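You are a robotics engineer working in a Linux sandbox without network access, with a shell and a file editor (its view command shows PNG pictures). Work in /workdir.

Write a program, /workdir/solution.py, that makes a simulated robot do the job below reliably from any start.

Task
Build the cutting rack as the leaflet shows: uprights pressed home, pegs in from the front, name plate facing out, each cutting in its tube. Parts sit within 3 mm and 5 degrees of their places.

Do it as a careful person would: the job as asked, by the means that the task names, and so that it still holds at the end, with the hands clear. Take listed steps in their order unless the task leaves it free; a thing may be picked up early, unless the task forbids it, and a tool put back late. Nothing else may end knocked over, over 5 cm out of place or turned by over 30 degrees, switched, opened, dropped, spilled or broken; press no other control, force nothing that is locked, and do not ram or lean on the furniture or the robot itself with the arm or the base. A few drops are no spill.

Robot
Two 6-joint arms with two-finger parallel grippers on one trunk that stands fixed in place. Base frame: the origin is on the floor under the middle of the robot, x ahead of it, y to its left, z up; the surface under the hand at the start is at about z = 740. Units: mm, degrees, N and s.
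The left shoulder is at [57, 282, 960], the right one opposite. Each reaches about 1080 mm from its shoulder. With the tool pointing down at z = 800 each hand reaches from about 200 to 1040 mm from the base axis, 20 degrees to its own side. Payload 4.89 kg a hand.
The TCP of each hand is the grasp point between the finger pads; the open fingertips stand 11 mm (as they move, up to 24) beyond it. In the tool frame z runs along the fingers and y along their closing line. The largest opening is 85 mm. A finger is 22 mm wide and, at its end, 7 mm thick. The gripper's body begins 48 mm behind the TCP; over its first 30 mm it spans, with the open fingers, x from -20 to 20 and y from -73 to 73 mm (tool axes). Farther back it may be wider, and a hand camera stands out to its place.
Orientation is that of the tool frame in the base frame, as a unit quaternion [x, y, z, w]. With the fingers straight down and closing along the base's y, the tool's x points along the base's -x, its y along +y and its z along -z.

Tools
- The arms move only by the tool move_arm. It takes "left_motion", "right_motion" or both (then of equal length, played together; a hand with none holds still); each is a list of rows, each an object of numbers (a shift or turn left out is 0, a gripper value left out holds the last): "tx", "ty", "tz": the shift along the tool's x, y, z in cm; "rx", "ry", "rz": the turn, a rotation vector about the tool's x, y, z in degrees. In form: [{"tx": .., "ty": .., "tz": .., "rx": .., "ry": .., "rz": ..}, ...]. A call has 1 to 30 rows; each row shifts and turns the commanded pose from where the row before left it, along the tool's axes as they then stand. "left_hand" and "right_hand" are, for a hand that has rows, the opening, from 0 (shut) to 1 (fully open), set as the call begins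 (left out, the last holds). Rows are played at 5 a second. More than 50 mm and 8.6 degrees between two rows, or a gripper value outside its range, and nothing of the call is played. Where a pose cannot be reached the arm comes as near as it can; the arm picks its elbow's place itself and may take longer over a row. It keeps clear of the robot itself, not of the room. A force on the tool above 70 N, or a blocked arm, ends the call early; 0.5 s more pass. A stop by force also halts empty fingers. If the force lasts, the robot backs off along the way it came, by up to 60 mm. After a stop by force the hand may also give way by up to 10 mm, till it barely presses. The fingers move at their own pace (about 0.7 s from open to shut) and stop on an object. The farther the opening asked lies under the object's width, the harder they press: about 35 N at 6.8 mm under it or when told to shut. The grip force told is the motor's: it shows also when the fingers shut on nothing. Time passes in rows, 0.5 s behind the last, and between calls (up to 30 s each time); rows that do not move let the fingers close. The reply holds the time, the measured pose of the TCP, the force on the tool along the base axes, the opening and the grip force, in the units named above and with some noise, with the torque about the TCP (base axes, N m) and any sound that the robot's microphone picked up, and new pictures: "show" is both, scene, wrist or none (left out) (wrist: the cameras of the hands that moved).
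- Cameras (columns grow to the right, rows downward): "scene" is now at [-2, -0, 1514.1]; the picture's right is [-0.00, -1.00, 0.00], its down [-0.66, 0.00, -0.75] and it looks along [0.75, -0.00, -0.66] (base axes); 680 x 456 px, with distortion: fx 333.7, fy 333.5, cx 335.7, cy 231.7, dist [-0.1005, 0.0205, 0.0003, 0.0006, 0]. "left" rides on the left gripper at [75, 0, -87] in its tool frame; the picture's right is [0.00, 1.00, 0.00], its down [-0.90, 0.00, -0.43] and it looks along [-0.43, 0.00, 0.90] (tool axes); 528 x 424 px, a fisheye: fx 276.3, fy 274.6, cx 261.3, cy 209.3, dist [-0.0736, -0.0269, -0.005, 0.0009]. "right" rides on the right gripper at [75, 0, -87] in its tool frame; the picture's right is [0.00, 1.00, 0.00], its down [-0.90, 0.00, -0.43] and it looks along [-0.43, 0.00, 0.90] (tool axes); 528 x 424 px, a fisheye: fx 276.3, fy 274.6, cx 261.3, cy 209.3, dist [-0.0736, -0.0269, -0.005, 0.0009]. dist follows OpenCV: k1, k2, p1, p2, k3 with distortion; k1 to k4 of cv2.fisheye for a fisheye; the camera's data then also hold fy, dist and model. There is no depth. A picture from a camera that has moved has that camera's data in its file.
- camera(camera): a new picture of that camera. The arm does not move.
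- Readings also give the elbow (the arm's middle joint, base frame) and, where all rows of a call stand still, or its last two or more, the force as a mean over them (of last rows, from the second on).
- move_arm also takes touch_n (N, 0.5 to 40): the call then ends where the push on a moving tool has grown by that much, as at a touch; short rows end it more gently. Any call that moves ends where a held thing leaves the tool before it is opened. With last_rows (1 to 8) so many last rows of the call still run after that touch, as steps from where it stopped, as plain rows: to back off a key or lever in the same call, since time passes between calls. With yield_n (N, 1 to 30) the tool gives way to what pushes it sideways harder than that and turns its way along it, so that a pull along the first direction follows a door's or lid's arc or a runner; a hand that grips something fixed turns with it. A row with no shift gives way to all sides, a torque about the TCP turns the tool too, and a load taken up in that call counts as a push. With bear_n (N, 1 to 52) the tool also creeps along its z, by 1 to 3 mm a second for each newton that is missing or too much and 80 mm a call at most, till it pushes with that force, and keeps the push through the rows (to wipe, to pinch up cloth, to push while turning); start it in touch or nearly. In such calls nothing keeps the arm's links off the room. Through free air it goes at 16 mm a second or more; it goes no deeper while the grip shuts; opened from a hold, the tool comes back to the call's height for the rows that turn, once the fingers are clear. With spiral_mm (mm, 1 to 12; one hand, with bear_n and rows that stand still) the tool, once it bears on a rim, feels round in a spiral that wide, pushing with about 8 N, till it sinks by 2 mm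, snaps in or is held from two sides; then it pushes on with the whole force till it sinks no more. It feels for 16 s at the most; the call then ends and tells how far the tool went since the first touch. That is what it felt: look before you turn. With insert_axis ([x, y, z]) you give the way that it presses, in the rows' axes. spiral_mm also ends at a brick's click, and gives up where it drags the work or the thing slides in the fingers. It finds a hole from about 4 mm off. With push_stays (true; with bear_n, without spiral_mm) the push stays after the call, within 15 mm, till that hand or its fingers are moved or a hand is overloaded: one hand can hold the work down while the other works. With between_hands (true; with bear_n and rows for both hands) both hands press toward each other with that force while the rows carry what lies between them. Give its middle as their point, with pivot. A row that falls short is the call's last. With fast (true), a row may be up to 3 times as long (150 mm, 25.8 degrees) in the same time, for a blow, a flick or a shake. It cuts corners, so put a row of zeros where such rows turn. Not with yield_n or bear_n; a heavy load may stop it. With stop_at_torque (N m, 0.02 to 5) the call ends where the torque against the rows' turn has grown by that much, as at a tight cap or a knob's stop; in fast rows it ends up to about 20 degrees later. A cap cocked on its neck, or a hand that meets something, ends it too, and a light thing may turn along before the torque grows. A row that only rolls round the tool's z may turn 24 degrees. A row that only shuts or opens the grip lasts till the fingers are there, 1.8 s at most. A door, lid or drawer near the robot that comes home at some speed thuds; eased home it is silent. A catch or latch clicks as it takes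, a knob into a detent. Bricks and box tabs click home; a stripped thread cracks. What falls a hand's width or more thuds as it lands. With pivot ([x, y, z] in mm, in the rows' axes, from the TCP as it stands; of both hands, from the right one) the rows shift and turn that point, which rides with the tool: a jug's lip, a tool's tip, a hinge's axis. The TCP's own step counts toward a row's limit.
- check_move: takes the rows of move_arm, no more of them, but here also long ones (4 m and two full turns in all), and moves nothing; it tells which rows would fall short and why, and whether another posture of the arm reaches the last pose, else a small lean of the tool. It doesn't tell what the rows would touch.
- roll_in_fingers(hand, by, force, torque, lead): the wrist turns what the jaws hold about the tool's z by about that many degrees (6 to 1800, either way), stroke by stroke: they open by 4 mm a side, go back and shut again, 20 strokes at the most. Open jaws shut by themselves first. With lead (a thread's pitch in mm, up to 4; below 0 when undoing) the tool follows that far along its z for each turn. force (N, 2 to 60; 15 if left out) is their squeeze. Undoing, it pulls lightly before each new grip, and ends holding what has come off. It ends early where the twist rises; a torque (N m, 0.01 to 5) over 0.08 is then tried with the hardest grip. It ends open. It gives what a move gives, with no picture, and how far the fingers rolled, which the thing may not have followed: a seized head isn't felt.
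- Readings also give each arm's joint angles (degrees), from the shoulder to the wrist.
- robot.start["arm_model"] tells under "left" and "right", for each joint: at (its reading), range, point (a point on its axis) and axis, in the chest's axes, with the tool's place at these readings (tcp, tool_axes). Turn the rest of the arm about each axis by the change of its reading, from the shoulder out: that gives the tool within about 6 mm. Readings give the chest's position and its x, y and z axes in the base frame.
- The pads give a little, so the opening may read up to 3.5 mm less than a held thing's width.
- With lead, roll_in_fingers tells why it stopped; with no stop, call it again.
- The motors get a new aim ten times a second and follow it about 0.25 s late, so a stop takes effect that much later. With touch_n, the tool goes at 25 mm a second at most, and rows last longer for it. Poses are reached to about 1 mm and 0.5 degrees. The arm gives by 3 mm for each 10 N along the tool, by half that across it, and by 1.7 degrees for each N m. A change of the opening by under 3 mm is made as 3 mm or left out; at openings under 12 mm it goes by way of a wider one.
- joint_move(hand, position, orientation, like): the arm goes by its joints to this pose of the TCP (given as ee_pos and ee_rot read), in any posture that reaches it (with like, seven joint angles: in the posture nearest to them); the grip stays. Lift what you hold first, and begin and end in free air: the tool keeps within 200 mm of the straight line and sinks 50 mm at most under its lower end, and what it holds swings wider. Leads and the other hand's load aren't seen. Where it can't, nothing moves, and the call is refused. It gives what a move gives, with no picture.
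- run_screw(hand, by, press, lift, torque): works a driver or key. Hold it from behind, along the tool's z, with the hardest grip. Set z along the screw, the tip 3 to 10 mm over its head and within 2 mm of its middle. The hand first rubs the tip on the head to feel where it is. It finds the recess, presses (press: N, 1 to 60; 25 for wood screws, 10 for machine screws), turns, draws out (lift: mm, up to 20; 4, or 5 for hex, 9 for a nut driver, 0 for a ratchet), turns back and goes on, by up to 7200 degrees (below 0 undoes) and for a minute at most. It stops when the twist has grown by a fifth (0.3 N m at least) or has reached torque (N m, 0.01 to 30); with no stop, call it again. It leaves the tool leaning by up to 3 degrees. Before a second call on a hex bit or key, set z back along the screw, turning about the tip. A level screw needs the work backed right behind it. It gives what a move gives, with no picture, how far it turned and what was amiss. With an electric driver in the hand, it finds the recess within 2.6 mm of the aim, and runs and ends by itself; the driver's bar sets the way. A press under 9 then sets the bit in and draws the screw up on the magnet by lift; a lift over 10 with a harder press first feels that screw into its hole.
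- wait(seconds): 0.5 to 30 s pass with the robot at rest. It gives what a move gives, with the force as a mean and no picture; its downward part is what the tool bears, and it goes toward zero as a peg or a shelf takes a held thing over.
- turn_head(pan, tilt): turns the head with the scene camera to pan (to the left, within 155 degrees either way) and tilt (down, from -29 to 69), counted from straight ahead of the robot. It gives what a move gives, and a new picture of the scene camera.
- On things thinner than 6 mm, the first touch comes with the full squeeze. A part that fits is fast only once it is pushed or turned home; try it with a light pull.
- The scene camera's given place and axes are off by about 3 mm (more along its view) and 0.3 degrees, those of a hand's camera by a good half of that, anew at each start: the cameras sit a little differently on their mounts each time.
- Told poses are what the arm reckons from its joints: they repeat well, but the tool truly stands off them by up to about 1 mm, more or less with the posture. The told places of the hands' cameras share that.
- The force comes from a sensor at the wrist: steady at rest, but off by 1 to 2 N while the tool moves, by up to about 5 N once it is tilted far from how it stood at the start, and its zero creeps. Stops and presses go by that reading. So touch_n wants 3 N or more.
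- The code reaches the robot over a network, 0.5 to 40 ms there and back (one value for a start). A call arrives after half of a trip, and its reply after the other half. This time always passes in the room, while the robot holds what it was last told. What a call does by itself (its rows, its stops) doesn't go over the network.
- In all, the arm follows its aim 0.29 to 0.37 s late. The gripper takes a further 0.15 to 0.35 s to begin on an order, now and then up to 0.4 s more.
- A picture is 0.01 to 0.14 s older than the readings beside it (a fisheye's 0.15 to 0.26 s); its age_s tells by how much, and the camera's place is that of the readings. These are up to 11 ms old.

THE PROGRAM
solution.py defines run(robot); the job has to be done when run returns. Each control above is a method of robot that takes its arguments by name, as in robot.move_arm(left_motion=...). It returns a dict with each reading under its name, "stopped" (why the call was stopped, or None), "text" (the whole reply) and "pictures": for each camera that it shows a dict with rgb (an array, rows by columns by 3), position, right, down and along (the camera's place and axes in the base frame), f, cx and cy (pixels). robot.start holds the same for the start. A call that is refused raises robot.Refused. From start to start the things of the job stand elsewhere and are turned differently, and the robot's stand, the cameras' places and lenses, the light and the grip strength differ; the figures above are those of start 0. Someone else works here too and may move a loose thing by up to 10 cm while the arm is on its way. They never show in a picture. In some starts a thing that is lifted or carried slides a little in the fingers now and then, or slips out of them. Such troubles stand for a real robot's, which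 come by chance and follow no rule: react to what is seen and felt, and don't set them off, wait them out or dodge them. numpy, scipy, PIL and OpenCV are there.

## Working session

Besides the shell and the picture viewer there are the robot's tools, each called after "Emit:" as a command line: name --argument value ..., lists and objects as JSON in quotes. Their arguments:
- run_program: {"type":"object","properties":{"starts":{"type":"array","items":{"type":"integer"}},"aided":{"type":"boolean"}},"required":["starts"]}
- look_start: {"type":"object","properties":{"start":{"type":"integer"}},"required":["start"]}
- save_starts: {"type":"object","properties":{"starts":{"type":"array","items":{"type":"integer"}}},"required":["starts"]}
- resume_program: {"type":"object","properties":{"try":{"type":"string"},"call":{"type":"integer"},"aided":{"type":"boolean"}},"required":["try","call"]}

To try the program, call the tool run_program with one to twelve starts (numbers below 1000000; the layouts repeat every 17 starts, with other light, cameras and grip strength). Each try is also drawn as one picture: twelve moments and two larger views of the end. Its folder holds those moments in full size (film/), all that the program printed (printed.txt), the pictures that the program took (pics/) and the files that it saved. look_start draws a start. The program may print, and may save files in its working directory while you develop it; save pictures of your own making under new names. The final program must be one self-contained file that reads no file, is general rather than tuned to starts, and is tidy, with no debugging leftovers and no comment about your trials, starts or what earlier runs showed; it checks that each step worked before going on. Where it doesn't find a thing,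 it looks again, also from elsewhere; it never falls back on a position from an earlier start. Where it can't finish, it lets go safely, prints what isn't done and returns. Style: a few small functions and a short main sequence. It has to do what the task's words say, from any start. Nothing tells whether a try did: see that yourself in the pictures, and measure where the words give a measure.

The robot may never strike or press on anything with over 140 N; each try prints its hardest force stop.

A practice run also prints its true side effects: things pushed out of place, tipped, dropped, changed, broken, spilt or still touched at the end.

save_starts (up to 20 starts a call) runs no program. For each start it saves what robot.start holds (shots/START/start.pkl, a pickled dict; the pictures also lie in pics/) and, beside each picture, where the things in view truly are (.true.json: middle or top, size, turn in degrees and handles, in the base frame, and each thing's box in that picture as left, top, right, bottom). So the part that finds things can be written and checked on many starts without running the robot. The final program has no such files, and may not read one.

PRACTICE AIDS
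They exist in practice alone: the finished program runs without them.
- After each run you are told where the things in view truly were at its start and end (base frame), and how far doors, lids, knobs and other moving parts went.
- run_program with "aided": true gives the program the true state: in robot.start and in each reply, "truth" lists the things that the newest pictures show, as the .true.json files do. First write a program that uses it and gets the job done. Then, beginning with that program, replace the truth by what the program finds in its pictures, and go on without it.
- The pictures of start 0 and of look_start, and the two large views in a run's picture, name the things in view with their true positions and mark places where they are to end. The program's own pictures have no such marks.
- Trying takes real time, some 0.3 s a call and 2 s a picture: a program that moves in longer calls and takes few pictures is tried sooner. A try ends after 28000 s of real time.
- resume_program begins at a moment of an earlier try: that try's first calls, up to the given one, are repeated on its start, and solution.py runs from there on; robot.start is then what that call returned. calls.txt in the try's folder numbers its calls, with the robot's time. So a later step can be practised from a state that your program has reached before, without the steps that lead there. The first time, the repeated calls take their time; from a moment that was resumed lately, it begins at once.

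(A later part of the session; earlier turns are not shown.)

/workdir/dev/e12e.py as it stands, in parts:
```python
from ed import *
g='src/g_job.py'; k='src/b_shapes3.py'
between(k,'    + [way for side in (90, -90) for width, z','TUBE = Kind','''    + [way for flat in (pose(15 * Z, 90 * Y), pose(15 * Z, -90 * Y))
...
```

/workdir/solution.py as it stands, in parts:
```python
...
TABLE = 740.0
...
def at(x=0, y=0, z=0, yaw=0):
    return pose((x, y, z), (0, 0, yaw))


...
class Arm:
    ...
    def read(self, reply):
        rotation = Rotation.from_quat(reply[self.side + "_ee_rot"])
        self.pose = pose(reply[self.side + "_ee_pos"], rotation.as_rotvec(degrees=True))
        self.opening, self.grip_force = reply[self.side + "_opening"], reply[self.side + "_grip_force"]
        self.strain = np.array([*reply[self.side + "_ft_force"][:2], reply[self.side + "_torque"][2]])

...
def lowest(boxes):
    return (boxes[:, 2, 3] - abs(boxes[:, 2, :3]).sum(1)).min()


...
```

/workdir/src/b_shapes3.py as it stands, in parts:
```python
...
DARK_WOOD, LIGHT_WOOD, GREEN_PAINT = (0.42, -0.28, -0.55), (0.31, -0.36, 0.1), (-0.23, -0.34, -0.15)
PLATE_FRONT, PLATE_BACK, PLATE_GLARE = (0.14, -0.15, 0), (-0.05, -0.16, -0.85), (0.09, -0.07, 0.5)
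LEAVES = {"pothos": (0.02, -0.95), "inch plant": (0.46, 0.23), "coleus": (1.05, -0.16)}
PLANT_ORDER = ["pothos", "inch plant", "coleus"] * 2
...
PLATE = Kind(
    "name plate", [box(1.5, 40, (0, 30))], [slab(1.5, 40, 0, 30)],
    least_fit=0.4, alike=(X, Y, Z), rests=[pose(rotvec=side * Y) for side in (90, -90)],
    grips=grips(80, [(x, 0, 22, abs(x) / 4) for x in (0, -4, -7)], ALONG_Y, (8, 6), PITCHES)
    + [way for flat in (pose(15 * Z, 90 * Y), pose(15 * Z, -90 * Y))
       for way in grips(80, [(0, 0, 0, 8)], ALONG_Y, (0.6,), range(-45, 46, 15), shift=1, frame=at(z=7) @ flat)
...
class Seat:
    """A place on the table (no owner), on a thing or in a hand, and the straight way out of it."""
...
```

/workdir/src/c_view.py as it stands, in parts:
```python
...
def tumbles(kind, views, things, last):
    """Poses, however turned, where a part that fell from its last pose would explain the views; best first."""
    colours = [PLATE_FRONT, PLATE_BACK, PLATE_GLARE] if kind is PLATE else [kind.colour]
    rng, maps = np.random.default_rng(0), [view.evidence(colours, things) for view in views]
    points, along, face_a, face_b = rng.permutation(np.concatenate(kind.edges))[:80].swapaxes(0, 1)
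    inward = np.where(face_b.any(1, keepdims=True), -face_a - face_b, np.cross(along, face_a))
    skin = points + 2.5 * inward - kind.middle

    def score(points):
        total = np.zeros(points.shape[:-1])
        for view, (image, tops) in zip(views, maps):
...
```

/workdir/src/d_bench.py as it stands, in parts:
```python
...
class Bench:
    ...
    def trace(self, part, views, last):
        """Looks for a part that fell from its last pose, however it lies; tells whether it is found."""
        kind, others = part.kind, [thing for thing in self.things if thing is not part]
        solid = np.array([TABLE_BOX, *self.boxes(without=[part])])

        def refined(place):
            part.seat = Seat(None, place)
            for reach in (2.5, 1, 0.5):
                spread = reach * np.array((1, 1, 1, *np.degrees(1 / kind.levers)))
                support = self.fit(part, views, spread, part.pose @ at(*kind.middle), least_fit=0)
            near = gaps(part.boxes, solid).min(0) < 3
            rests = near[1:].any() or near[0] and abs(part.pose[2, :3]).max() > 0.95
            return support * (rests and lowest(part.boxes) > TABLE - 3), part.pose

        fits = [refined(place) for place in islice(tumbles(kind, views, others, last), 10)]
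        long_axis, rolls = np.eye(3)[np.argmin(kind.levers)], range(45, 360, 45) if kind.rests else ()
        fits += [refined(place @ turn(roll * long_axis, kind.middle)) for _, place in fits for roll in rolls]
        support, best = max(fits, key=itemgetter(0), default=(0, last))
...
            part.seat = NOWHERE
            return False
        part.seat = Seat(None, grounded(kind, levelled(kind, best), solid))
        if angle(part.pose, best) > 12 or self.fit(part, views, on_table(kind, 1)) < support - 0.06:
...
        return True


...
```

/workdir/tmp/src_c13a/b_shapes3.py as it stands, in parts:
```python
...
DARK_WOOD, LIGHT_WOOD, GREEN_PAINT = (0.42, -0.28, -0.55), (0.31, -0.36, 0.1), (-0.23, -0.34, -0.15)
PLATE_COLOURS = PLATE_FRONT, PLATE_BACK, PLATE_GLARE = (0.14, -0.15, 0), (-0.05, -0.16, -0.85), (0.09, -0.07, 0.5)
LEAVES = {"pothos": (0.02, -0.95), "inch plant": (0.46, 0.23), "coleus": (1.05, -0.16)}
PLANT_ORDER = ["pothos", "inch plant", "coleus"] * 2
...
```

```bash
cd /workdir && cat src/c_view.py src/d_bench.py
```

```text
# ---------------------------------------------------------------- seeing

class View:
    """A picture with its camera's pose, and the boxes of the hands that stand in it."""

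    def __init__(self, picture, mount, hands):
        self.lens, self.hands = picture, hands
        self.rgb = picture["rgb"].astype(np.float32)
        axes = np.column_stack([picture[name] for name in ("right", "down", "along")])
        self.pose = pose(picture["position"], rotvec(axes)) @ mount

    @property
    def eye(self):
        return self.pose[:3, 3]

    def project(self, points, mount=np.eye(4)):
        x, y, z = np.moveaxis(apply(inv(self.pose @ mount), points), -1, 0)
        k = self.lens["dist"]
        if self.lens["model"] == "fisheye":
            radius = np.hypot(x, y) + 1e-9
            off = np.minimum(np.arctan2(radius, z), 1.2)
            scale = off * np.polyval([*k[::-1], 1], off ** 2) / radius
            u, v = x * scale, y * scale
        else:
            x, y = x / z, y / z
            r2 = x * x + y * y
            scale = np.polyval([k[4], k[1], k[0], 1], r2)
            u = x * scale + 2 * k[2] * x * y + k[3] * (r2 + 2 * x * x)
            v = y * scale + 2 * k[3] * x * y + k[2] * (r2 + 2 * y * y)
        return np.stack([self.lens["cx"] + self.lens["f"] * u, self.lens["cy"] + self.lens["fy"] * v], -1)

    def shows(self, points, boxes):
        """Tells which points lie in the picture, hidden neither by the boxes nor by a hand."""
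        pixels = self.project(points)
        inside = ((pixels > 4) & (pixels < np.array(self.rgb.shape[1::-1]) - 5)).all(-1)
        ahead = unit(points - self.eye) @ self.pose[:3, 2] > 0.55
        return inside & ahead & ~hidden(self.eye, points, np.concatenate([boxes, self.hands]))

    def sample(self, pixels):
        return cv2.remap(self.rgb, pixels.astype(np.float32), None, cv2.INTER_CUBIC,
                         borderMode=cv2.BORDER_REPLICATE)

    def colours(self, points):
        """The colours that the picture has at a grid of points; NaN where it doesn't show them."""
        red, green, blue = np.moveaxis(np.log(self.sample(self.project(points)).clip(0) + 8), -1, 0)
        return np.where(self.shows(points, NO_BOXES)[..., None], np.dstack([red - green, blue - green, green]), np.nan)

    @cached_property
    def table_colour(self):
        colours = self.colours(table_grid(BENCH, 5))
        blueness = colours[..., 1] - colours[..., 0]
        return np.median(colours[blueness >= np.nanpercentile(blueness, 66)], axis=0)

    @cached_property
    def plan(self):
        """The picture's colours laid out on the table's plane, less the table's."""
        return self.colours(table_grid(PLAN, PLAN_STEP)) - self.table_colour

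    def cells(self, points):
        """The row and column in the plan where points show."""
        sight = points - self.eye
        ground = self.eye[:2] + sight[..., :2] * (TABLE - self.eye[2]) / sight[..., 2:]
        return np.rint((ground - PLAN[0]) / PLAN_STEP).clip(-9999, 9999).astype(np.int32)

    def likeness(self, colour, boxes):
        """How much the plan looks like that colour, from 0 to 1; NaN where the boxes cover it."""
        hue, off = np.array(colour[:2]), self.plan - colour
        share = self.plan[..., :2] @ hue / (hue @ hue)
        aside = off[..., :2] @ unit(hue[::-1] * (1, -1))
        image = np.clip(1.5 * share - 0.2, 0, 1) * np.exp(-(aside / 0.25) ** 2 - (off[..., 2] / 1.1) ** 2)
        for part in boxes:
            self.paint(image, part, np.nan)
        return image

    def evidence(self, colours, things):
        """How much more the plan has one of the colours than that of the known things, and their tops."""
        known = np.full((*self.plan.shape[:2], 4), (0, 0, 0, TABLE))
        for thing in sorted(things, key=lambda thing: highest(thing.boxes)):
            for part in grown(thing.boxes, 0 if thing.kind.colour else 3):
                self.paint(known, part, (*(thing.kind.colour or [np.nan] * 3), highest(part[None])))
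        bare = cv2.erode(np.uint8(norm(self.plan[..., :2], axis=2) < 0.07), np.ones((5, 5)))
        table = cv2.fillConvexPoly(np.zeros_like(bare), cv2.convexHull(np.argwhere(bare)[:, ::-1].copy()), 1)
        *own, usual = (norm((self.plan - other) * (1, 1, 0.3), axis=2) for other in (*colours, known[..., :3]))
        contrast = 2 * (usual - np.min(own, axis=0)) / (usual + np.min(own, axis=0))
        return np.nan_to_num(contrast).clip(-1, 1) * table, known[..., 3]

    def paint(self, image, part, value):
        cv2.fillConvexPoly(image, cv2.convexHull(self.cells(apply(part, CUBE))[:, ::-1].copy()), value)


def table_grid(area, step):
    return np.dstack(np.broadcast_arrays(*np.ix_(*(np.arange(*span, step) for span in area.T)), TABLE))


def pick_out(image, cells):
    return image[tuple(np.moveaxis(cells.clip(0, np.array(image.shape[:2]) - 1), -1, 0))]


def sightings(kind, rest, views, boxes, area):
    """Poses on the table where the colour steps as it would at the kind's outline, best first."""
    edges = moved(rest, np.concatenate(kind.edges))
    edges = edges[norm(edges[:, 2] + edges[:, 3], axis=1) > 1.1]
    middle = edges[:, 0].mean(0)
    edges[:, 0] -= middle
    endwise = abs(edges[:, 2, 0] + edges[:, 3, 0]) > abs(edges[:, 2, 1] + edges[:, 3, 1])
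    edges = np.concatenate([half[np.linspace(0, len(half) - 1, 24).astype(int)]
                            for half in (edges[endwise], edges[~endwise])])
    spots = table_grid(area, kind.grain).reshape(-1, 3) + middle * Z
    step = np.degrees(1.4 * kind.grain / norm(edges[:, 0, :2], axis=1).max())
    yaws = np.arange(-kind.yaws, kind.yaws, step)
    total, count = np.zeros((2, len(yaws), len(spots)))
    for view in views:
        image = view.likeness(kind.colour, boxes)
        near = pick_out(maximum_filter(image > 0.5, kind.grain), view.cells(spots))
        for i, yaw in enumerate(yaws):
            points, _, face_a, face_b = moved(at(yaw=yaw), edges).swapaxes(0, 1)
            outward = (face_a + face_b) * (0.4 * kind.grain + 0.5)
            inner, outer = (pick_out(image, view.cells(spots[near, None] + points + k * outward)) for k in (-1, 1))
            a, b = ((view.eye - spots[near]) @ face.T - (points * face).sum(1) for face in (face_a, face_b))
            rise = np.where(a * b < 0, inner - outer, np.nan)
            total[i, near] += np.nansum(rise, axis=1)
            count[i, near] += np.isfinite(rise).sum(1)
    scores = total / (count + 15)
    while scores.max() > 0.2:
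        i, j = np.unravel_index(np.argmax(scores), scores.shape)
        yield scores[i, j], at(*spots[j], yaws[i]) @ at(*-middle) @ rest
        scores[np.ix_(abs(yaws - yaws[i]) < 2.5 * step, norm(spots - spots[j], axis=1) < 2.5 * kind.grain)] = 0


def tumbles(kind, views, things, last):
    """Poses, however turned, where a part that fell from its last pose would explain the views; best first."""
    colours = PLATE_COLOURS if kind is PLATE else [kind.colour]
    rng, maps = np.random.default_rng(0), [view.evidence(colours, things) for view in views]
    points, along, face_a, face_b = rng.permutation(np.concatenate(kind.edges))[:80].swapaxes(0, 1)
    inward = np.where(face_b.any(1, keepdims=True), -face_a - face_b, np.cross(along, face_a))
    skin = points + 2.5 * inward - kind.middle

    def score(points):
        total = np.zeros(points.shape[:-1])
        for view, (image, tops) in zip(views, maps):
            cells = view.cells(points)
            total += pick_out(image, cells) * (points[..., 2] > pick_out(tops, cells))
        return total / len(views)

    spots = rng.uniform((*last[:2, 3] - 150, TABLE), (*last[:2, 3] + 150, TABLE + 110), (100000, 3))
    spots = spots[np.argsort(-score(spots))[:1200]]
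    turns, scores = Rotation.random(len(spots), rng).as_matrix(), np.full(len(spots), -np.inf)
    turns[::3] = last[:3, :3]
    for size in np.geomspace(30, 3, 150):
        steps = size * rng.normal(size=(2, *spots.shape)) * rng.random((2, *spots.shape)) ** 2
        new_spots, new_turns = spots + steps[0], turns @ Rotation.from_rotvec(steps[1] / kind.levers).as_matrix()
        turned = skin @ new_turns.swapaxes(1, 2)
        new_spots[:, 2] = np.maximum(new_spots[:, 2], TABLE + 1 - turned[..., 2].min(1))
        new = score(new_spots[:, None] + turned).mean(1)
        better = new > scores
        spots[better], turns[better], scores[better] = new_spots[better], new_turns[better], new[better]
        keep = np.argsort(-scores)[:round(0.985 * len(spots))]
        spots, turns, scores = spots[keep], turns[keep], scores[keep]
    given = []
    for spot, axes in zip(spots[scores > 0.2], turns):
        place = pose(spot, rotvec(axes)) @ at(*-kind.middle)
        place = min((place @ twin for twin in kind.twins), key=lambda twin: angle(twin, last))
        if all(angle(place, other) > 20 or distance(place, other) > 15 for other in given):
            given.append(place)
            yield place


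def visible_edges(view, edges, boxes):
    """The samples of the edges that a view shows; of a round face only the outline counts."""
    sight = unit(view.eye - edges[:, 0])
    facing = np.einsum("nij,nj->ni", edges[:, 2:], sight)
    smooth = (edges[:, 2] * edges[:, 3]).sum(1) > 0.9
    keep = np.where(smooth, facing.prod(1) < 0, facing.max(1) > 0.15)
    keep &= abs((sight * edges[:, 1]).sum(1)) < 0.98
    return edges[keep][view.shows(edges[keep, 0], boxes)]


def contrast_across(view, pixels, along, across, offsets, blur):
    """How clearly an edge runs at each offset across each sample, from 0 to 1."""
    lines = pixels[:, None] + offsets[:, None] * across[:, None]
    profile = np.mean([view.sample(lines + k * along[:, None]) for k in (-1.5, -0.5, 0.5, 1.5)], 0)
    step = offsets[1] - offsets[0]
    slope = norm(gaussian_filter1d(profile, blur / step, axis=1, order=1), axis=2) / step
    return slope / (slope + 4 + 0.02 * profile.mean(2))


def probe(shown, trace, x, reach):
    """Looks across the edges up to `reach` pixels to either side of where parameters x put them.

    Gives the offsets, the contrast there, and how each sample moves with each parameter.
    """
    offsets = np.linspace(-reach - 1.5, reach + 1.5, 61)
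    contrast, motion = [], []
    for view, edges in shown:
        pixels = trace(x, view, edges[:, 0])
        along = unit(trace(x, view, edges[:, 0] + 0.1 * edges[:, 1]) - pixels)
        across = along[:, ::-1] * (-1, 1)
        contrast.append(contrast_across(view, pixels, along, across, offsets, max(0.6, reach / 20)))
        motion.append(np.transpose([((trace(x + d, view, edges[:, 0]) - pixels) * across).sum(1) * 100
                                    for d in np.eye(len(x)) / 100]))
    return offsets, np.concatenate(contrast), np.concatenate(motion)


def best_jump(offsets, contrast, motion, scale):
    """Of many steps of about that scale, the one that lays most samples on edges."""
    steps = np.random.default_rng(0).normal(size=(3000, motion.shape[1])) * scale
    steps[0] = 0
    index = np.rint((steps @ motion.T - offsets[0]) / (offsets[1] - offsets[0]))
    index = np.clip(index, 0, len(offsets) - 1).astype(int)
    score = maximum_filter(contrast, (1, 3))[np.arange(len(contrast)), index].mean(1)
    return steps[np.argmax(score - 0.002 * (steps ** 2).sum(1))]


def nearest_edges(offsets, contrast, reach):
    """For each sample the offset of the edge that it belongs to, and that edge's contrast."""
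    before, here, after = contrast[:, :-2], contrast[:, 1:-1], contrast[:, 2:]
    peaks = here * (here >= before) * (here > after)
    best = np.argmax(peaks * np.exp(-(offsets[1:-1] / reach) ** 2), axis=1)
    a, b, c, strength = (v[np.arange(len(best)), best] for v in (before, here, after, peaks))
    fine = np.clip((a - c) / (2 * (a - 2 * b + c) - 1e-9), -1, 1)
    return offsets[1:-1][best] + fine * (offsets[1] - offsets[0]), strength


def align(edges, views, boxes, frame, spread):
    """Fits edges (base frame) to the views.

    `spread` says how far they may shift and turn about the axes of `frame`, and with six more
    values how far the camera may on its mount. Gives the edges' motion, the mount's, and the
    share of the visible samples that then lie on an edge.
    """
    free = np.flatnonzero(spread)

    def motions(x):
        full = np.zeros(12)
        full[free] = x * np.asarray(spread)[free]
        return frame @ pose(full[:3], full[3:6]) @ inv(frame), pose(full[6:9], full[9:])

    def trace(x, view, points):
        motion, mount = motions(x)
        return view.project(apply(motion, points), mount)

    shown = [(view, visible_edges(view, edges, boxes)) for view in views]
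    shown = [(view, seen) for view, seen in shown if len(seen) >= 12]
    x = np.zeros(len(free))
    if not shown:
        return *motions(x), 0.0
    sway = np.percentile(norm(probe(shown, trace, x, 1)[2], axis=1), 80)
    for scale in (1, 0.5, 0.25, 0.12):
        if sway * scale > 1:
            x += best_jump(*probe(shown, trace, x, 3 * sway * scale), scale)
    for reach in (2.5, 1.8, 1.5):
        offsets, contrast, motion = probe(shown, trace, x, reach)
        miss, strength = nearest_edges(offsets, contrast, reach)
        for _ in range(5):
            weight = strength ** 2 / (1 + (miss / (reach / 3.5)) ** 2) ** 2
            step = np.linalg.solve(motion.T * weight @ motion + np.eye(len(x)), motion.T @ (weight * miss) - x)
            x, miss = x + step, miss - motion @ step
    pixels_per_mm = np.concatenate([view.lens["f"] / norm(seen[:, 0] - view.eye, axis=1) for view, seen in shown])
    return *motions(x), np.mean((abs(miss) < np.maximum(0.8, 0.55 * pixels_per_mm)) & (strength > 0.3))


# ---------------------------------------------------------------- what stands where

TABLE_BOX = box((400, 1300), 900, (TABLE - 40, TABLE))
IN_SEAT = np.array((0.7, 0.7, 0.5, 1, 1, 1))
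GOOD_FIT = 0.5


def on_table(kind, reach):
    """The spread of a thing that stands on the table and may be about `reach` off."""
    radius = max(norm(part[:2, :3].sum(1)) for part in kind.boxes)
    return reach, reach, 0, 0, 0, np.degrees(reach / radius)


def around(thing, reach):
    return thing.pose[:2, 3] + np.array([[-reach], [reach]])


class Bench:
    """The things on the table, as last measured."""

    def __init__(self):
        self.things = []

    def all(self, kind):
        return [thing for thing in self.things if thing.kind is kind]

    def family(self, thing):
        return [thing] + [t for child in self.things if child.seat.owner is thing for t in self.family(child)]

    def boxes(self, without=()):
        return np.concatenate([NO_BOXES, *(t.boxes for t in self.things if t not in without)])

    def add(self, kind, place):
        thing = Thing(kind, Seat(None, place))
        self.things += [thing, *(Thing(part, Seat(thing, seat, (0, 0, rise)))
                                 for part, seat, rise in CONTENTS.get(kind, ()))]
        return thing

    def fit(self, thing, views, spread, frame=None, least_fit=None):
        """Moves a thing, with what it carries, onto its edges in the views; tells how well they fit."""
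        edges = np.concatenate([t.edges for t in self.family(thing)])
        frame = at(*thing.pose[:3, 3]) if frame is None else frame
        motion, _, support = align(edges, views, grown(self.boxes(), -1.5), frame, spread)
        if support > (thing.kind.least_fit if least_fit is None else least_fit):
            thing.pose = motion @ thing.pose
        return support

    def search(self, thing, views, area=BENCH, to_beat=0):
        """Looks for a thing anywhere in an area of the table; tells whether it is found."""
        kind, before, others = thing.kind, thing.seat, self.boxes(without=self.family(thing))
        rest = at(z=12 if kind in RAILS else 0)
        close = [view for view in views if len(view.hands)] or views
        best = 0, before
        for score, place in islice(sightings(kind, rest, views, others, area), 4):
            thing.seat = Seat(None, place)
            support = min(self.fit(thing, close, on_table(kind, reach)) for reach in (0.5 * kind.grain, 1))
            if support > max(GOOD_FIT, to_beat) and gaps(thing.boxes, np.array([TABLE_BOX, *others])).min() > -4:
                best = max(best, (support + 0.5 * score, thing.seat), key=lambda entry: entry[0])
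        thing.seat = best[1]
        return best[1] is not before

    def trace(self, part, views, last):
        """Looks for a part that fell from its last pose, however it lies; tells whether it is found."""
        kind, others = part.kind, [thing for thing in self.things if thing is not part]
        solid = np.array([TABLE_BOX, *self.boxes(without=[part])])

        def refined(place):
            part.seat = Seat(None, place)
            for reach in (2.5, 1, 0.5):
                spread = reach * np.array((1, 1, 1, *np.degrees(1 / kind.levers)))
                support = self.fit(part, views, spread, part.pose @ at(*kind.middle), least_fit=0)
            near = gaps(part.boxes, solid).min(0) < 3
            rests = near[1:].any() or near[0] and abs(part.pose[2, :3]).max() > 0.95
            return support * (rests and lowest(part.boxes) > TABLE - 3), part.pose

        fits = [refined(place) for place in islice(tumbles(kind, views, others, last), 10)]
        long_axis, rolls = np.eye(3)[np.argmin(kind.levers)], range(45, 360, 45) if kind.rests else ()
        fits += [refined(place @ turn(roll * long_axis, kind.middle)) for _, place in fits for roll in rolls]
        support, best = max(fits, key=itemgetter(0), default=(0, last))
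        if support < (0.7 if kind in (PEG, PLATE) else 0.6):
            part.seat = NOWHERE
            return False
        part.seat = Seat(None, grounded(kind, levelled(kind, best), solid))
        if angle(part.pose, best) > 12 or self.fit(part, views, on_table(kind, 1)) < support - 0.06:
            part.seat = Seat(None, best)
        return True


def levelled(kind, place):
    """The nearest pose in which a part lies square on one of its sides."""
    axis = np.argmax(abs(place[2, :3]))
    lean = np.cross(place[:3, axis] * np.sign(place[2, axis]), Z)
    return turn(np.degrees(lean), apply(place, kind.middle)) @ place


def grounded(kind, place, solid):
    """The pose of a part, made to touch what is under it where it nearly does."""
    gap = gaps(place @ kind.boxes, solid).min()
    return at(z=-gap if abs(gap) < 3 else 0) @ place
```

```bash
cd /workdir && cat src/e_arm.py src/f_job.py; cat dev/x12b.py; cat ev.sh ev2.sh
```

```text
# ---------------------------------------------------------------- the arms

WRIST_BEHIND_TCP, WRIST_LINK, WRIST_ASIDE, ARM_LENGTH, ROLL_LIMIT = 242, 100, 134, 808, 168
GIVE = (0.2, 0.2, 1.7)      # how far the hand gives for each N sideways and each N m of twist


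def tool_at(x, y, z, lean_x=0, lean_y=0, yaw=0):
    return pose((x, y, z), (lean_x, lean_y, 0)) @ at(yaw=yaw) @ DOWN


class Arm:
    """One arm: where it is, what it can reach, and its moves."""

    def __init__(self, robot, side):
        self.robot, self.side, self.sign = robot, side, 1 if side == "left" else -1
        start = robot.start
        self.shoulder = start["chest position"] + start["arm_model"][side]["point"][0] @ np.array(start["chest axes"])
        self.mount = np.eye(4)
        self.read(start)

    def read(self, reply):
        rotation = Rotation.from_quat(reply[self.side + "_ee_rot"])
        self.pose = pose(reply[self.side + "_ee_pos"], rotation.as_rotvec(degrees=True))
        self.opening, self.grip_force = reply[self.side + "_opening"], reply[self.side + "_grip_force"]
        self.strain = np.array([*reply[self.side + "_ft_force"][:2], reply[self.side + "_torque"][2]])

    def settle(self):
        self.read(self.robot.wait(seconds=0.5))
        return self

    def posture(self, tools):
        """For tool poses: the forearm's end from the shoulder, the wrist's link and side, its roll."""
        along = tools[..., :3, 2]
        wrist = tools[..., :3, 3] - WRIST_BEHIND_TCP * along - self.shoulder
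        heading = np.arctan2(wrist[..., 1], wrist[..., 0])
        heading += self.sign * np.arcsin(WRIST_ASIDE / norm(wrist[..., :2], axis=-1).clip(WRIST_ASIDE))
        left = np.stack([-np.sin(heading), np.cos(heading), 0 * heading], -1)
        link = unit(np.cross(along, left))
        roll = np.degrees(np.arctan2(*(-(link * tools[..., :3, axis]).sum(-1) for axis in (1, 0))))
        return wrist + self.sign * WRIST_ASIDE * left - WRIST_LINK * link, link, left, roll

    def spare(self, tools):
        """How much reach is left at tool poses; below 0 they are out of reach."""
        forearm, _, _, roll = self.posture(tools)
        return np.where(abs(roll) < ROLL_LIMIT, ARM_LENGTH - norm(forearm, axis=-1), -100)

    def within_reach(self, tool):
        """The pose, drawn in toward the shoulder as far as need be."""
        forearm = self.posture(tool)[0]
        excess = norm(forearm[:2]) - np.sqrt(ARM_LENGTH ** 2 - forearm[2] ** 2)
        return pose(-max(0, excess) * unit(forearm * (1, 1, 0))) @ tool

    def boxes(self, tools, opening):
        """The hand, the wrist and the forearm's end at tool poses."""
        forearm, link, left, _ = self.posture(tools)
        frames = np.zeros((2, *tools.shape))
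        frames[..., 3, 3] = 1
        for frame, (x, y) in zip(frames, ((link, -self.sign * left), (unit(-forearm), left))):
            frame[..., :3, :] = np.stack([x, y, np.cross(x, y), self.shoulder + forearm], -1)
        parts = [tools @ part for part in hand_boxes(opening)]
        return np.stack([*parts, frames[0] @ box(55, (0, 190), 55), frames[1] @ box((-55, 300), 55, 55)], -3)

    def line(self, start, end, step):
        """Poses from start to end, about a step apart, that don't wind the wrist past its stop."""
        ends = []
        for tool in (start, end):
            lean = unit(np.cross(-Z, tool[:3, 2])) * np.degrees(np.arccos(np.clip(-tool[2, 2], -1, 1)))
            yaw = yaw_of(pose(rotvec=-lean) @ tool @ DOWN)
            ends.append([*tool[:3, 3], *lean[:2], yaw + 360 * round((self.posture(tool)[3] - yaw) / 360)])
        change = np.subtract(*ends)
        count = int(max(norm(change[:3]) / step, norm(change[3:]) / min(7, step / 2))) + 1
        return [tool_at(*values) for values in np.linspace(*ends, count + 1)[1:]]

    def follow(self, path, **options):
        """Moves through the poses; gives the reason if the move ends early."""
        for first in range(0, len(path), 30):
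            poses = [self.pose, *path[first:first + 30]]
            steps = [inv(a) @ b for a, b in zip(poses, poses[1:])]
            rows = [dict(zip(("tx", "ty", "tz", "rx", "ry", "rz"), map(float, (*s[:3, 3] / 10, *rotvec(s)))))
                    for s in steps]
            try:
                reply = self.robot.move_arm(**{self.side + "_motion": rows}, **options)
            except self.robot.Refused as refusal:
                return str(refusal)
            self.read(reply)
            if reply["stopped"] or distance(self.pose, poses[-1]) > 15:
                return reply["stopped"] or "fell short"
        return None

    def slide(self, goal, step=4, **options):
        return self.follow(self.line(self.pose, goal, step), **options)

    def shift(self, by, step=4, **options):
        return self.slide(pose(by) @ self.pose, step, **options)

    def relief(self, free):
        """The level motion that brings the sideways push and twist on the hand back to their free readings."""
        x, y, yaw = (self.strain - free) * GIVE
        return at(x, y) @ turn(yaw * Z, self.pose[:3, 3])

    def feel_in(self):
        """Feels round for the hole that the held part has just missed."""
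        self.follow([self.pose] * 5, bear_n=8, spiral_mm=3.5, insert_axis=(-self.pose[2, :3]).tolist())

    def grip(self, opening):
        self.follow([self.pose], **{self.side + "_hand": float(np.clip(opening / 85, 0, 1))})

    def bears(self):
        """Tells whether the fingers bear on something. On a soft thing their force comes and goes."""
        return self.grip_force > 0.25 or any(self.settle().grip_force > 0.25 for _ in range(7))

    def look(self):
        self.settle()
        picture = self.robot.camera(camera=self.side)["pictures"][self.side]
        return View(picture, self.mount, self.pose @ hand_boxes(self.opening)[:-1])


# ---------------------------------------------------------------- planning

@dataclass
class Plan:
    """An arm's grip on a part: the tool's pose in the part's frame, and the fingers' opening."""
    cost: float
    arm: Arm = None
    tool: np.ndarray = None
    width: float = 0
    opening: float = 0

    def holds(self):
        return self.arm.opening > self.width - 4.5 and self.arm.bears()


def crowding(boxes, obstacles):
    """For each row of boxes a cost that grows as they near the obstacles; endless where they touch."""
    near = gaps(boxes.reshape(-1, 4, 4), obstacles).reshape(len(boxes), -1)
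    return np.where(near.min(1) < 0.6, np.inf, (np.maximum(0, 1 - near / 8) ** 2).sum(1) / 3)


def plan_grip(bench, arms, part, start, goal, limit=np.inf):
    """The best way to take a part from one seat to another with a single grip; no arm if none is under the limit."""
    costs, widths, tools = map(np.array, zip(*part.kind.grips))
    for snag in part.snags:
        costs = costs + 5 * (abs((tools - snag) / (0.25, 0.25, 0.25, 15)).max((1, 2)) < 1)
    poses = np.array([start.pose, goal.pose, start.exit @ start.pose, goal.exit @ goal.pose])[:, None] @ tools
    tilt = np.degrees(np.arccos(np.clip(-poses[..., 2, 2], -1, 1))).max(0)
    others = [TABLE_BOX, *bench.boxes(without=[part])]
    stations = []   # the part's pose, the hand's rise over it, whether the hand is open
    for seat in (start, goal):
        stations += [(seat.pose, 0, False), *((seat.pose, rise, True) for rise in (0, 25, 50))]
    stations += [(pose(share * goal.exit[:3, 3]) @ goal.pose, 0, False) for share in (0.4, 1)]
    best = Plan(limit)
    for arm, width, (slack, extra) in product(arms, set(widths), ((14, 0), (7, 1.5))):
        spare, roll = arm.spare(poses).min(0), abs(arm.posture(poses)[3]).max(0)
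        total = costs + extra + (tilt / 12) ** 2 + (roll / 130) ** 2 + 2 * np.exp(-spare / 12) + np.exp(-spare / 100)
        total[(spare < 0) | (tilt > 62) | (widths != width)] = np.inf
        wide = min(85, width + slack)
        for batch in np.array_split(np.argsort(total), len(total) // 40 + 1):
            for place, rise, is_open in stations:
                batch = batch[total[batch] < best.cost]
                if len(batch):
                    hand = arm.boxes(at(z=rise) @ place @ tools[batch], wide if is_open else width)
                    total[batch] += crowding(hand, np.array([*others, *(place @ part.kind.boxes)[part.kind.tender]]))
            for i in batch:
                if total[i] < best.cost:
                    best = Plan(total[i], arm, tools[i], width, wide)
    return best


def lowest(boxes):
    return (boxes[:, 2, 3] - abs(boxes[:, 2, :3]).sum(1)).min()


def highest(boxes):
    return (boxes[:, 2, 3] + abs(boxes[:, 2, :3]).sum(1)).max()


def plan_route(bench, arm, goal):
    """Poses that take the hand and its load to the goal: straight if near, else over everything."""
    load = [thing for thing in bench.things if thing.seat.owner is arm]
    carried = np.concatenate([NO_BOXES, *(inv(arm.pose) @ thing.boxes for thing in load)])
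    obstacles = np.array([TABLE_BOX, *bench.boxes(without=load)])

    def moving(tool):
        return np.concatenate([arm.boxes(tool, round(arm.opening)), tool @ carried])

    def raised(tool, margin):
        return at(z=max(0, max(highest(obstacles), TABLE + 140) + margin - lowest(moving(tool)))) @ tool

    def path(corners, step):
        return [arm.within_reach(tool) for a, b in zip([arm.pose, *corners], corners) for tool in arm.line(a, b, step)]

    def clearance(tools):
        return min(gaps(moving(tool), obstacles).min() for tool in tools)

    at_ends = clearance([arm.pose, goal])
    routes = [[goal]] if distance(arm.pose, goal) < (40 if load else 110) and at_ends > 0 else []
    routes += [[raised(arm.pose, margin), raised(goal, margin), goal] for margin in (25, 5, -25, -55)]
    for needed in (min(8, at_ends - 0.5), min(0.5, at_ends - 0.5)):
        for corners in routes:
            if clearance(path(corners, 14)) > needed:
                tools = [arm.pose, *path(corners, 30)]
                return [tool for leg in zip(tools, tools[1:])
                        for tool in arm.line(*leg, 8 if clearance(leg) < 12 else 40)]
    raise Trouble("there is no free way for the hand")


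# drops: rails at the entrance, peg and plate near the rack with a tilt
_thread=Job.thread
def _thread_drop(j,plan,rail,seat):
    if rail.kind in _S.setdefault('rd',set()): return _thread(j,plan,rail,seat)
    _S['rd'].add(rail.kind); arm=plan.arm; rng=np.random.default_rng(int(abs(j.base.pose[:2,3]).sum()*1000)+len(_S['rd']))
    line_up(arm,rail,seat); c=apply(rail.pose,rail.kind.middle); w=arm.opening
    r=(rng.normal()*.7,rng.uniform(-10,10),rng.normal()*.3); d=rng.normal(size=2)*(1.5,.7)
    arm.slide(at(*d)@turn(r,c)@arm.pose,touch_n=5); arm.grip(w+5); arm.slide(at(z=12)@arm.pose); arm.grip(w-8)
    _log('INJECTED DROP',rail.kind.name,np.array(r),d); raise Trouble('injected drop')
Job.thread=_thread_drop
def _travel_drop2(j,arm,goal):
    load=[t for t in j.bench.things if t.seat.owner is arm]; step=_S.get('i',0)-1
    if not load or step not in (5,6) or step in _S.setdefault('dropped',set()): return _travel(j,arm,goal)
    _S['dropped'].add(step); part=load[0]; rng=np.random.default_rng(int(abs(j.base.pose[:2,3]).sum()*1000)+step); w=arm.opening
    for _ in range(30):
        c=(j.base.pose@at(rng.uniform(-120,-75),rng.uniform(-200,60) if arm.sign<0 else rng.uniform(-60,200),rng.uniform(60,110)))[:3,3]
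        T=turn((rng.uniform(-30,30)*(step==5),-rng.uniform(15,30),rng.uniform(-40,40)),c)@pose(c,rotvec(arm.pose))
        if gaps(np.concatenate([arm.boxes(T,85),T@inv(arm.pose)@part.boxes]),j.bench.boxes(without=load)).min()>10: break
    _travel(j,arm,T); arm.grip(min(85,w+9)); arm.grip(max(0,w-8))
    _log('INJECTED DROP',part.kind.name,_p(part.pose)); raise Trouble('injected drop')
Job.travel=_travel_drop2
#!/bin/bash
# events of a run
for f in /workdir/runs/$1*/log.txt; do echo "## $(basename $(dirname $f)) steps $(grep -c '=== STEP' $f) $(tail -1 $f)"; grep 'TROUBLE\|RECOVER\|SPIRAL\|!! [a-z]\|thud\|Error' $f | grep -v 'it sank and' | cut -c1-${2:-140}; done
#!/bin/bash
# condensed story from step $2 on
for f in /workdir/runs/$1*/log.txt; do echo "## $(basename $(dirname $f)) $(tail -1 $f)"; sed -n "/=== STEP ${2:-0} /,\$p" $f | grep 'TROUBLE\|RECOVERED\|TRACE\|PICK\|PLACE\|INJECTED\|Error\|search' | sed -e 's/|[0-9]*\]//' -e 's/ o [0-9]* at \[[^]]*\]//' -e 's/ yaw -*[0-9]* spare.*//' -e 's/  */ /g' | grep -v 'RECOVERED None' | cut -c1-${3:-110}; done
```

```bash
cd /workdir && cp -r src tmp/src_c13a && python3 - <<'E'
p='src/d_bench.py'; s=open(p).read()
old="            part.seat = Seat(None, best)\n"
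new="            part.seat = Seat(None, at(z=max(0, TABLE - lowest(best @ kind.boxes))) @ best)\n"
assert s.count(old)==1
open(p,'w').write(s.replace(old,new))
p='src/b_shapes3.py'; s=open(p).read()
old="PLATE_COLOURS = PLATE_FRONT, PLATE_BACK, PLATE_GLARE = (0.14, -0.15, 0), (-0.05, -0.16, -0.85), (0.09, -0.07, 0.5)\n"
new="PLATE_FRONT, PLATE_BACK, PLATE_GLARE = (0.14, -0.15, 0), (-0.05, -0.16, -0.85), (0.09, -0.07, 0.5)\n"
assert s.count(old)==1
open(p,'w').write(s.replace(old,new))
p='src/c_view.py'; s=open(p).read()
old="colours = PLATE_COLOURS if kind is PLATE"
assert s.count(old)==1
open(p,'w').write(s.replace(old,"colours = [PLATE_FRONT, PLATE_BACK, PLATE_GLARE] if kind is PLATE"))
E
grep -n "PLATE_COLOURS" src/*.py dev/*.py | head; ./mk.sh final; awk 'length>120' solution.py | wc -l; python3 -m pyflakes solution.py 2>&1 | head; export OMP_NUM_THREADS=1 OPENBLAS_NUM_THREADS=1; cat dev/t58.py
```

```text
dev/e12d.py:3:sub(k,'PLATE_FACES = (0.14, -0.18, 0.05), (-0.05, -0.16, -0.85)','PLATE_COLOURS = PLATE_FRONT, PLATE_BACK, PLATE_GLARE = (0.14, -0.15, 0), (-0.05, -0.16, -0.85), (0.09, -0.07, 0.5)')
dev/e12d.py:4:sub('src/c_view.py','PLATE_FACES','PLATE_COLOURS')
1446 solution.py
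0
python3.13: No module named pyflakes
from lib import *
import time
for f in sys.argv[1:]:
    r,t=f.split(':'); run=glob.glob(f'/workdir/runs/{r}')[0]; b,th,ids,last=ul(f'{run}/t{t}.pkl'); V=[lv(f'{run}/v{i}.pkl') for i in ids]
    b.trace(th,V,last); job,_=ul(f'{run}/ck6.pkl'); job.bench=b; job.base=b.all(BASE)[0]; t0=time.time()
    plan,seat=job.next_move(th,Seat(job.base,at(-32.5,0,24),(0,0,20)))
    print(f,lowest(th.boxes).round(1),plan.arm and (plan.arm.side,round(plan.cost),plan.width,plan.tool[:3,3],(th.pose@plan.tool)[:3,2]),f'{time.time()-t0:.0f}s',flush=True)
```

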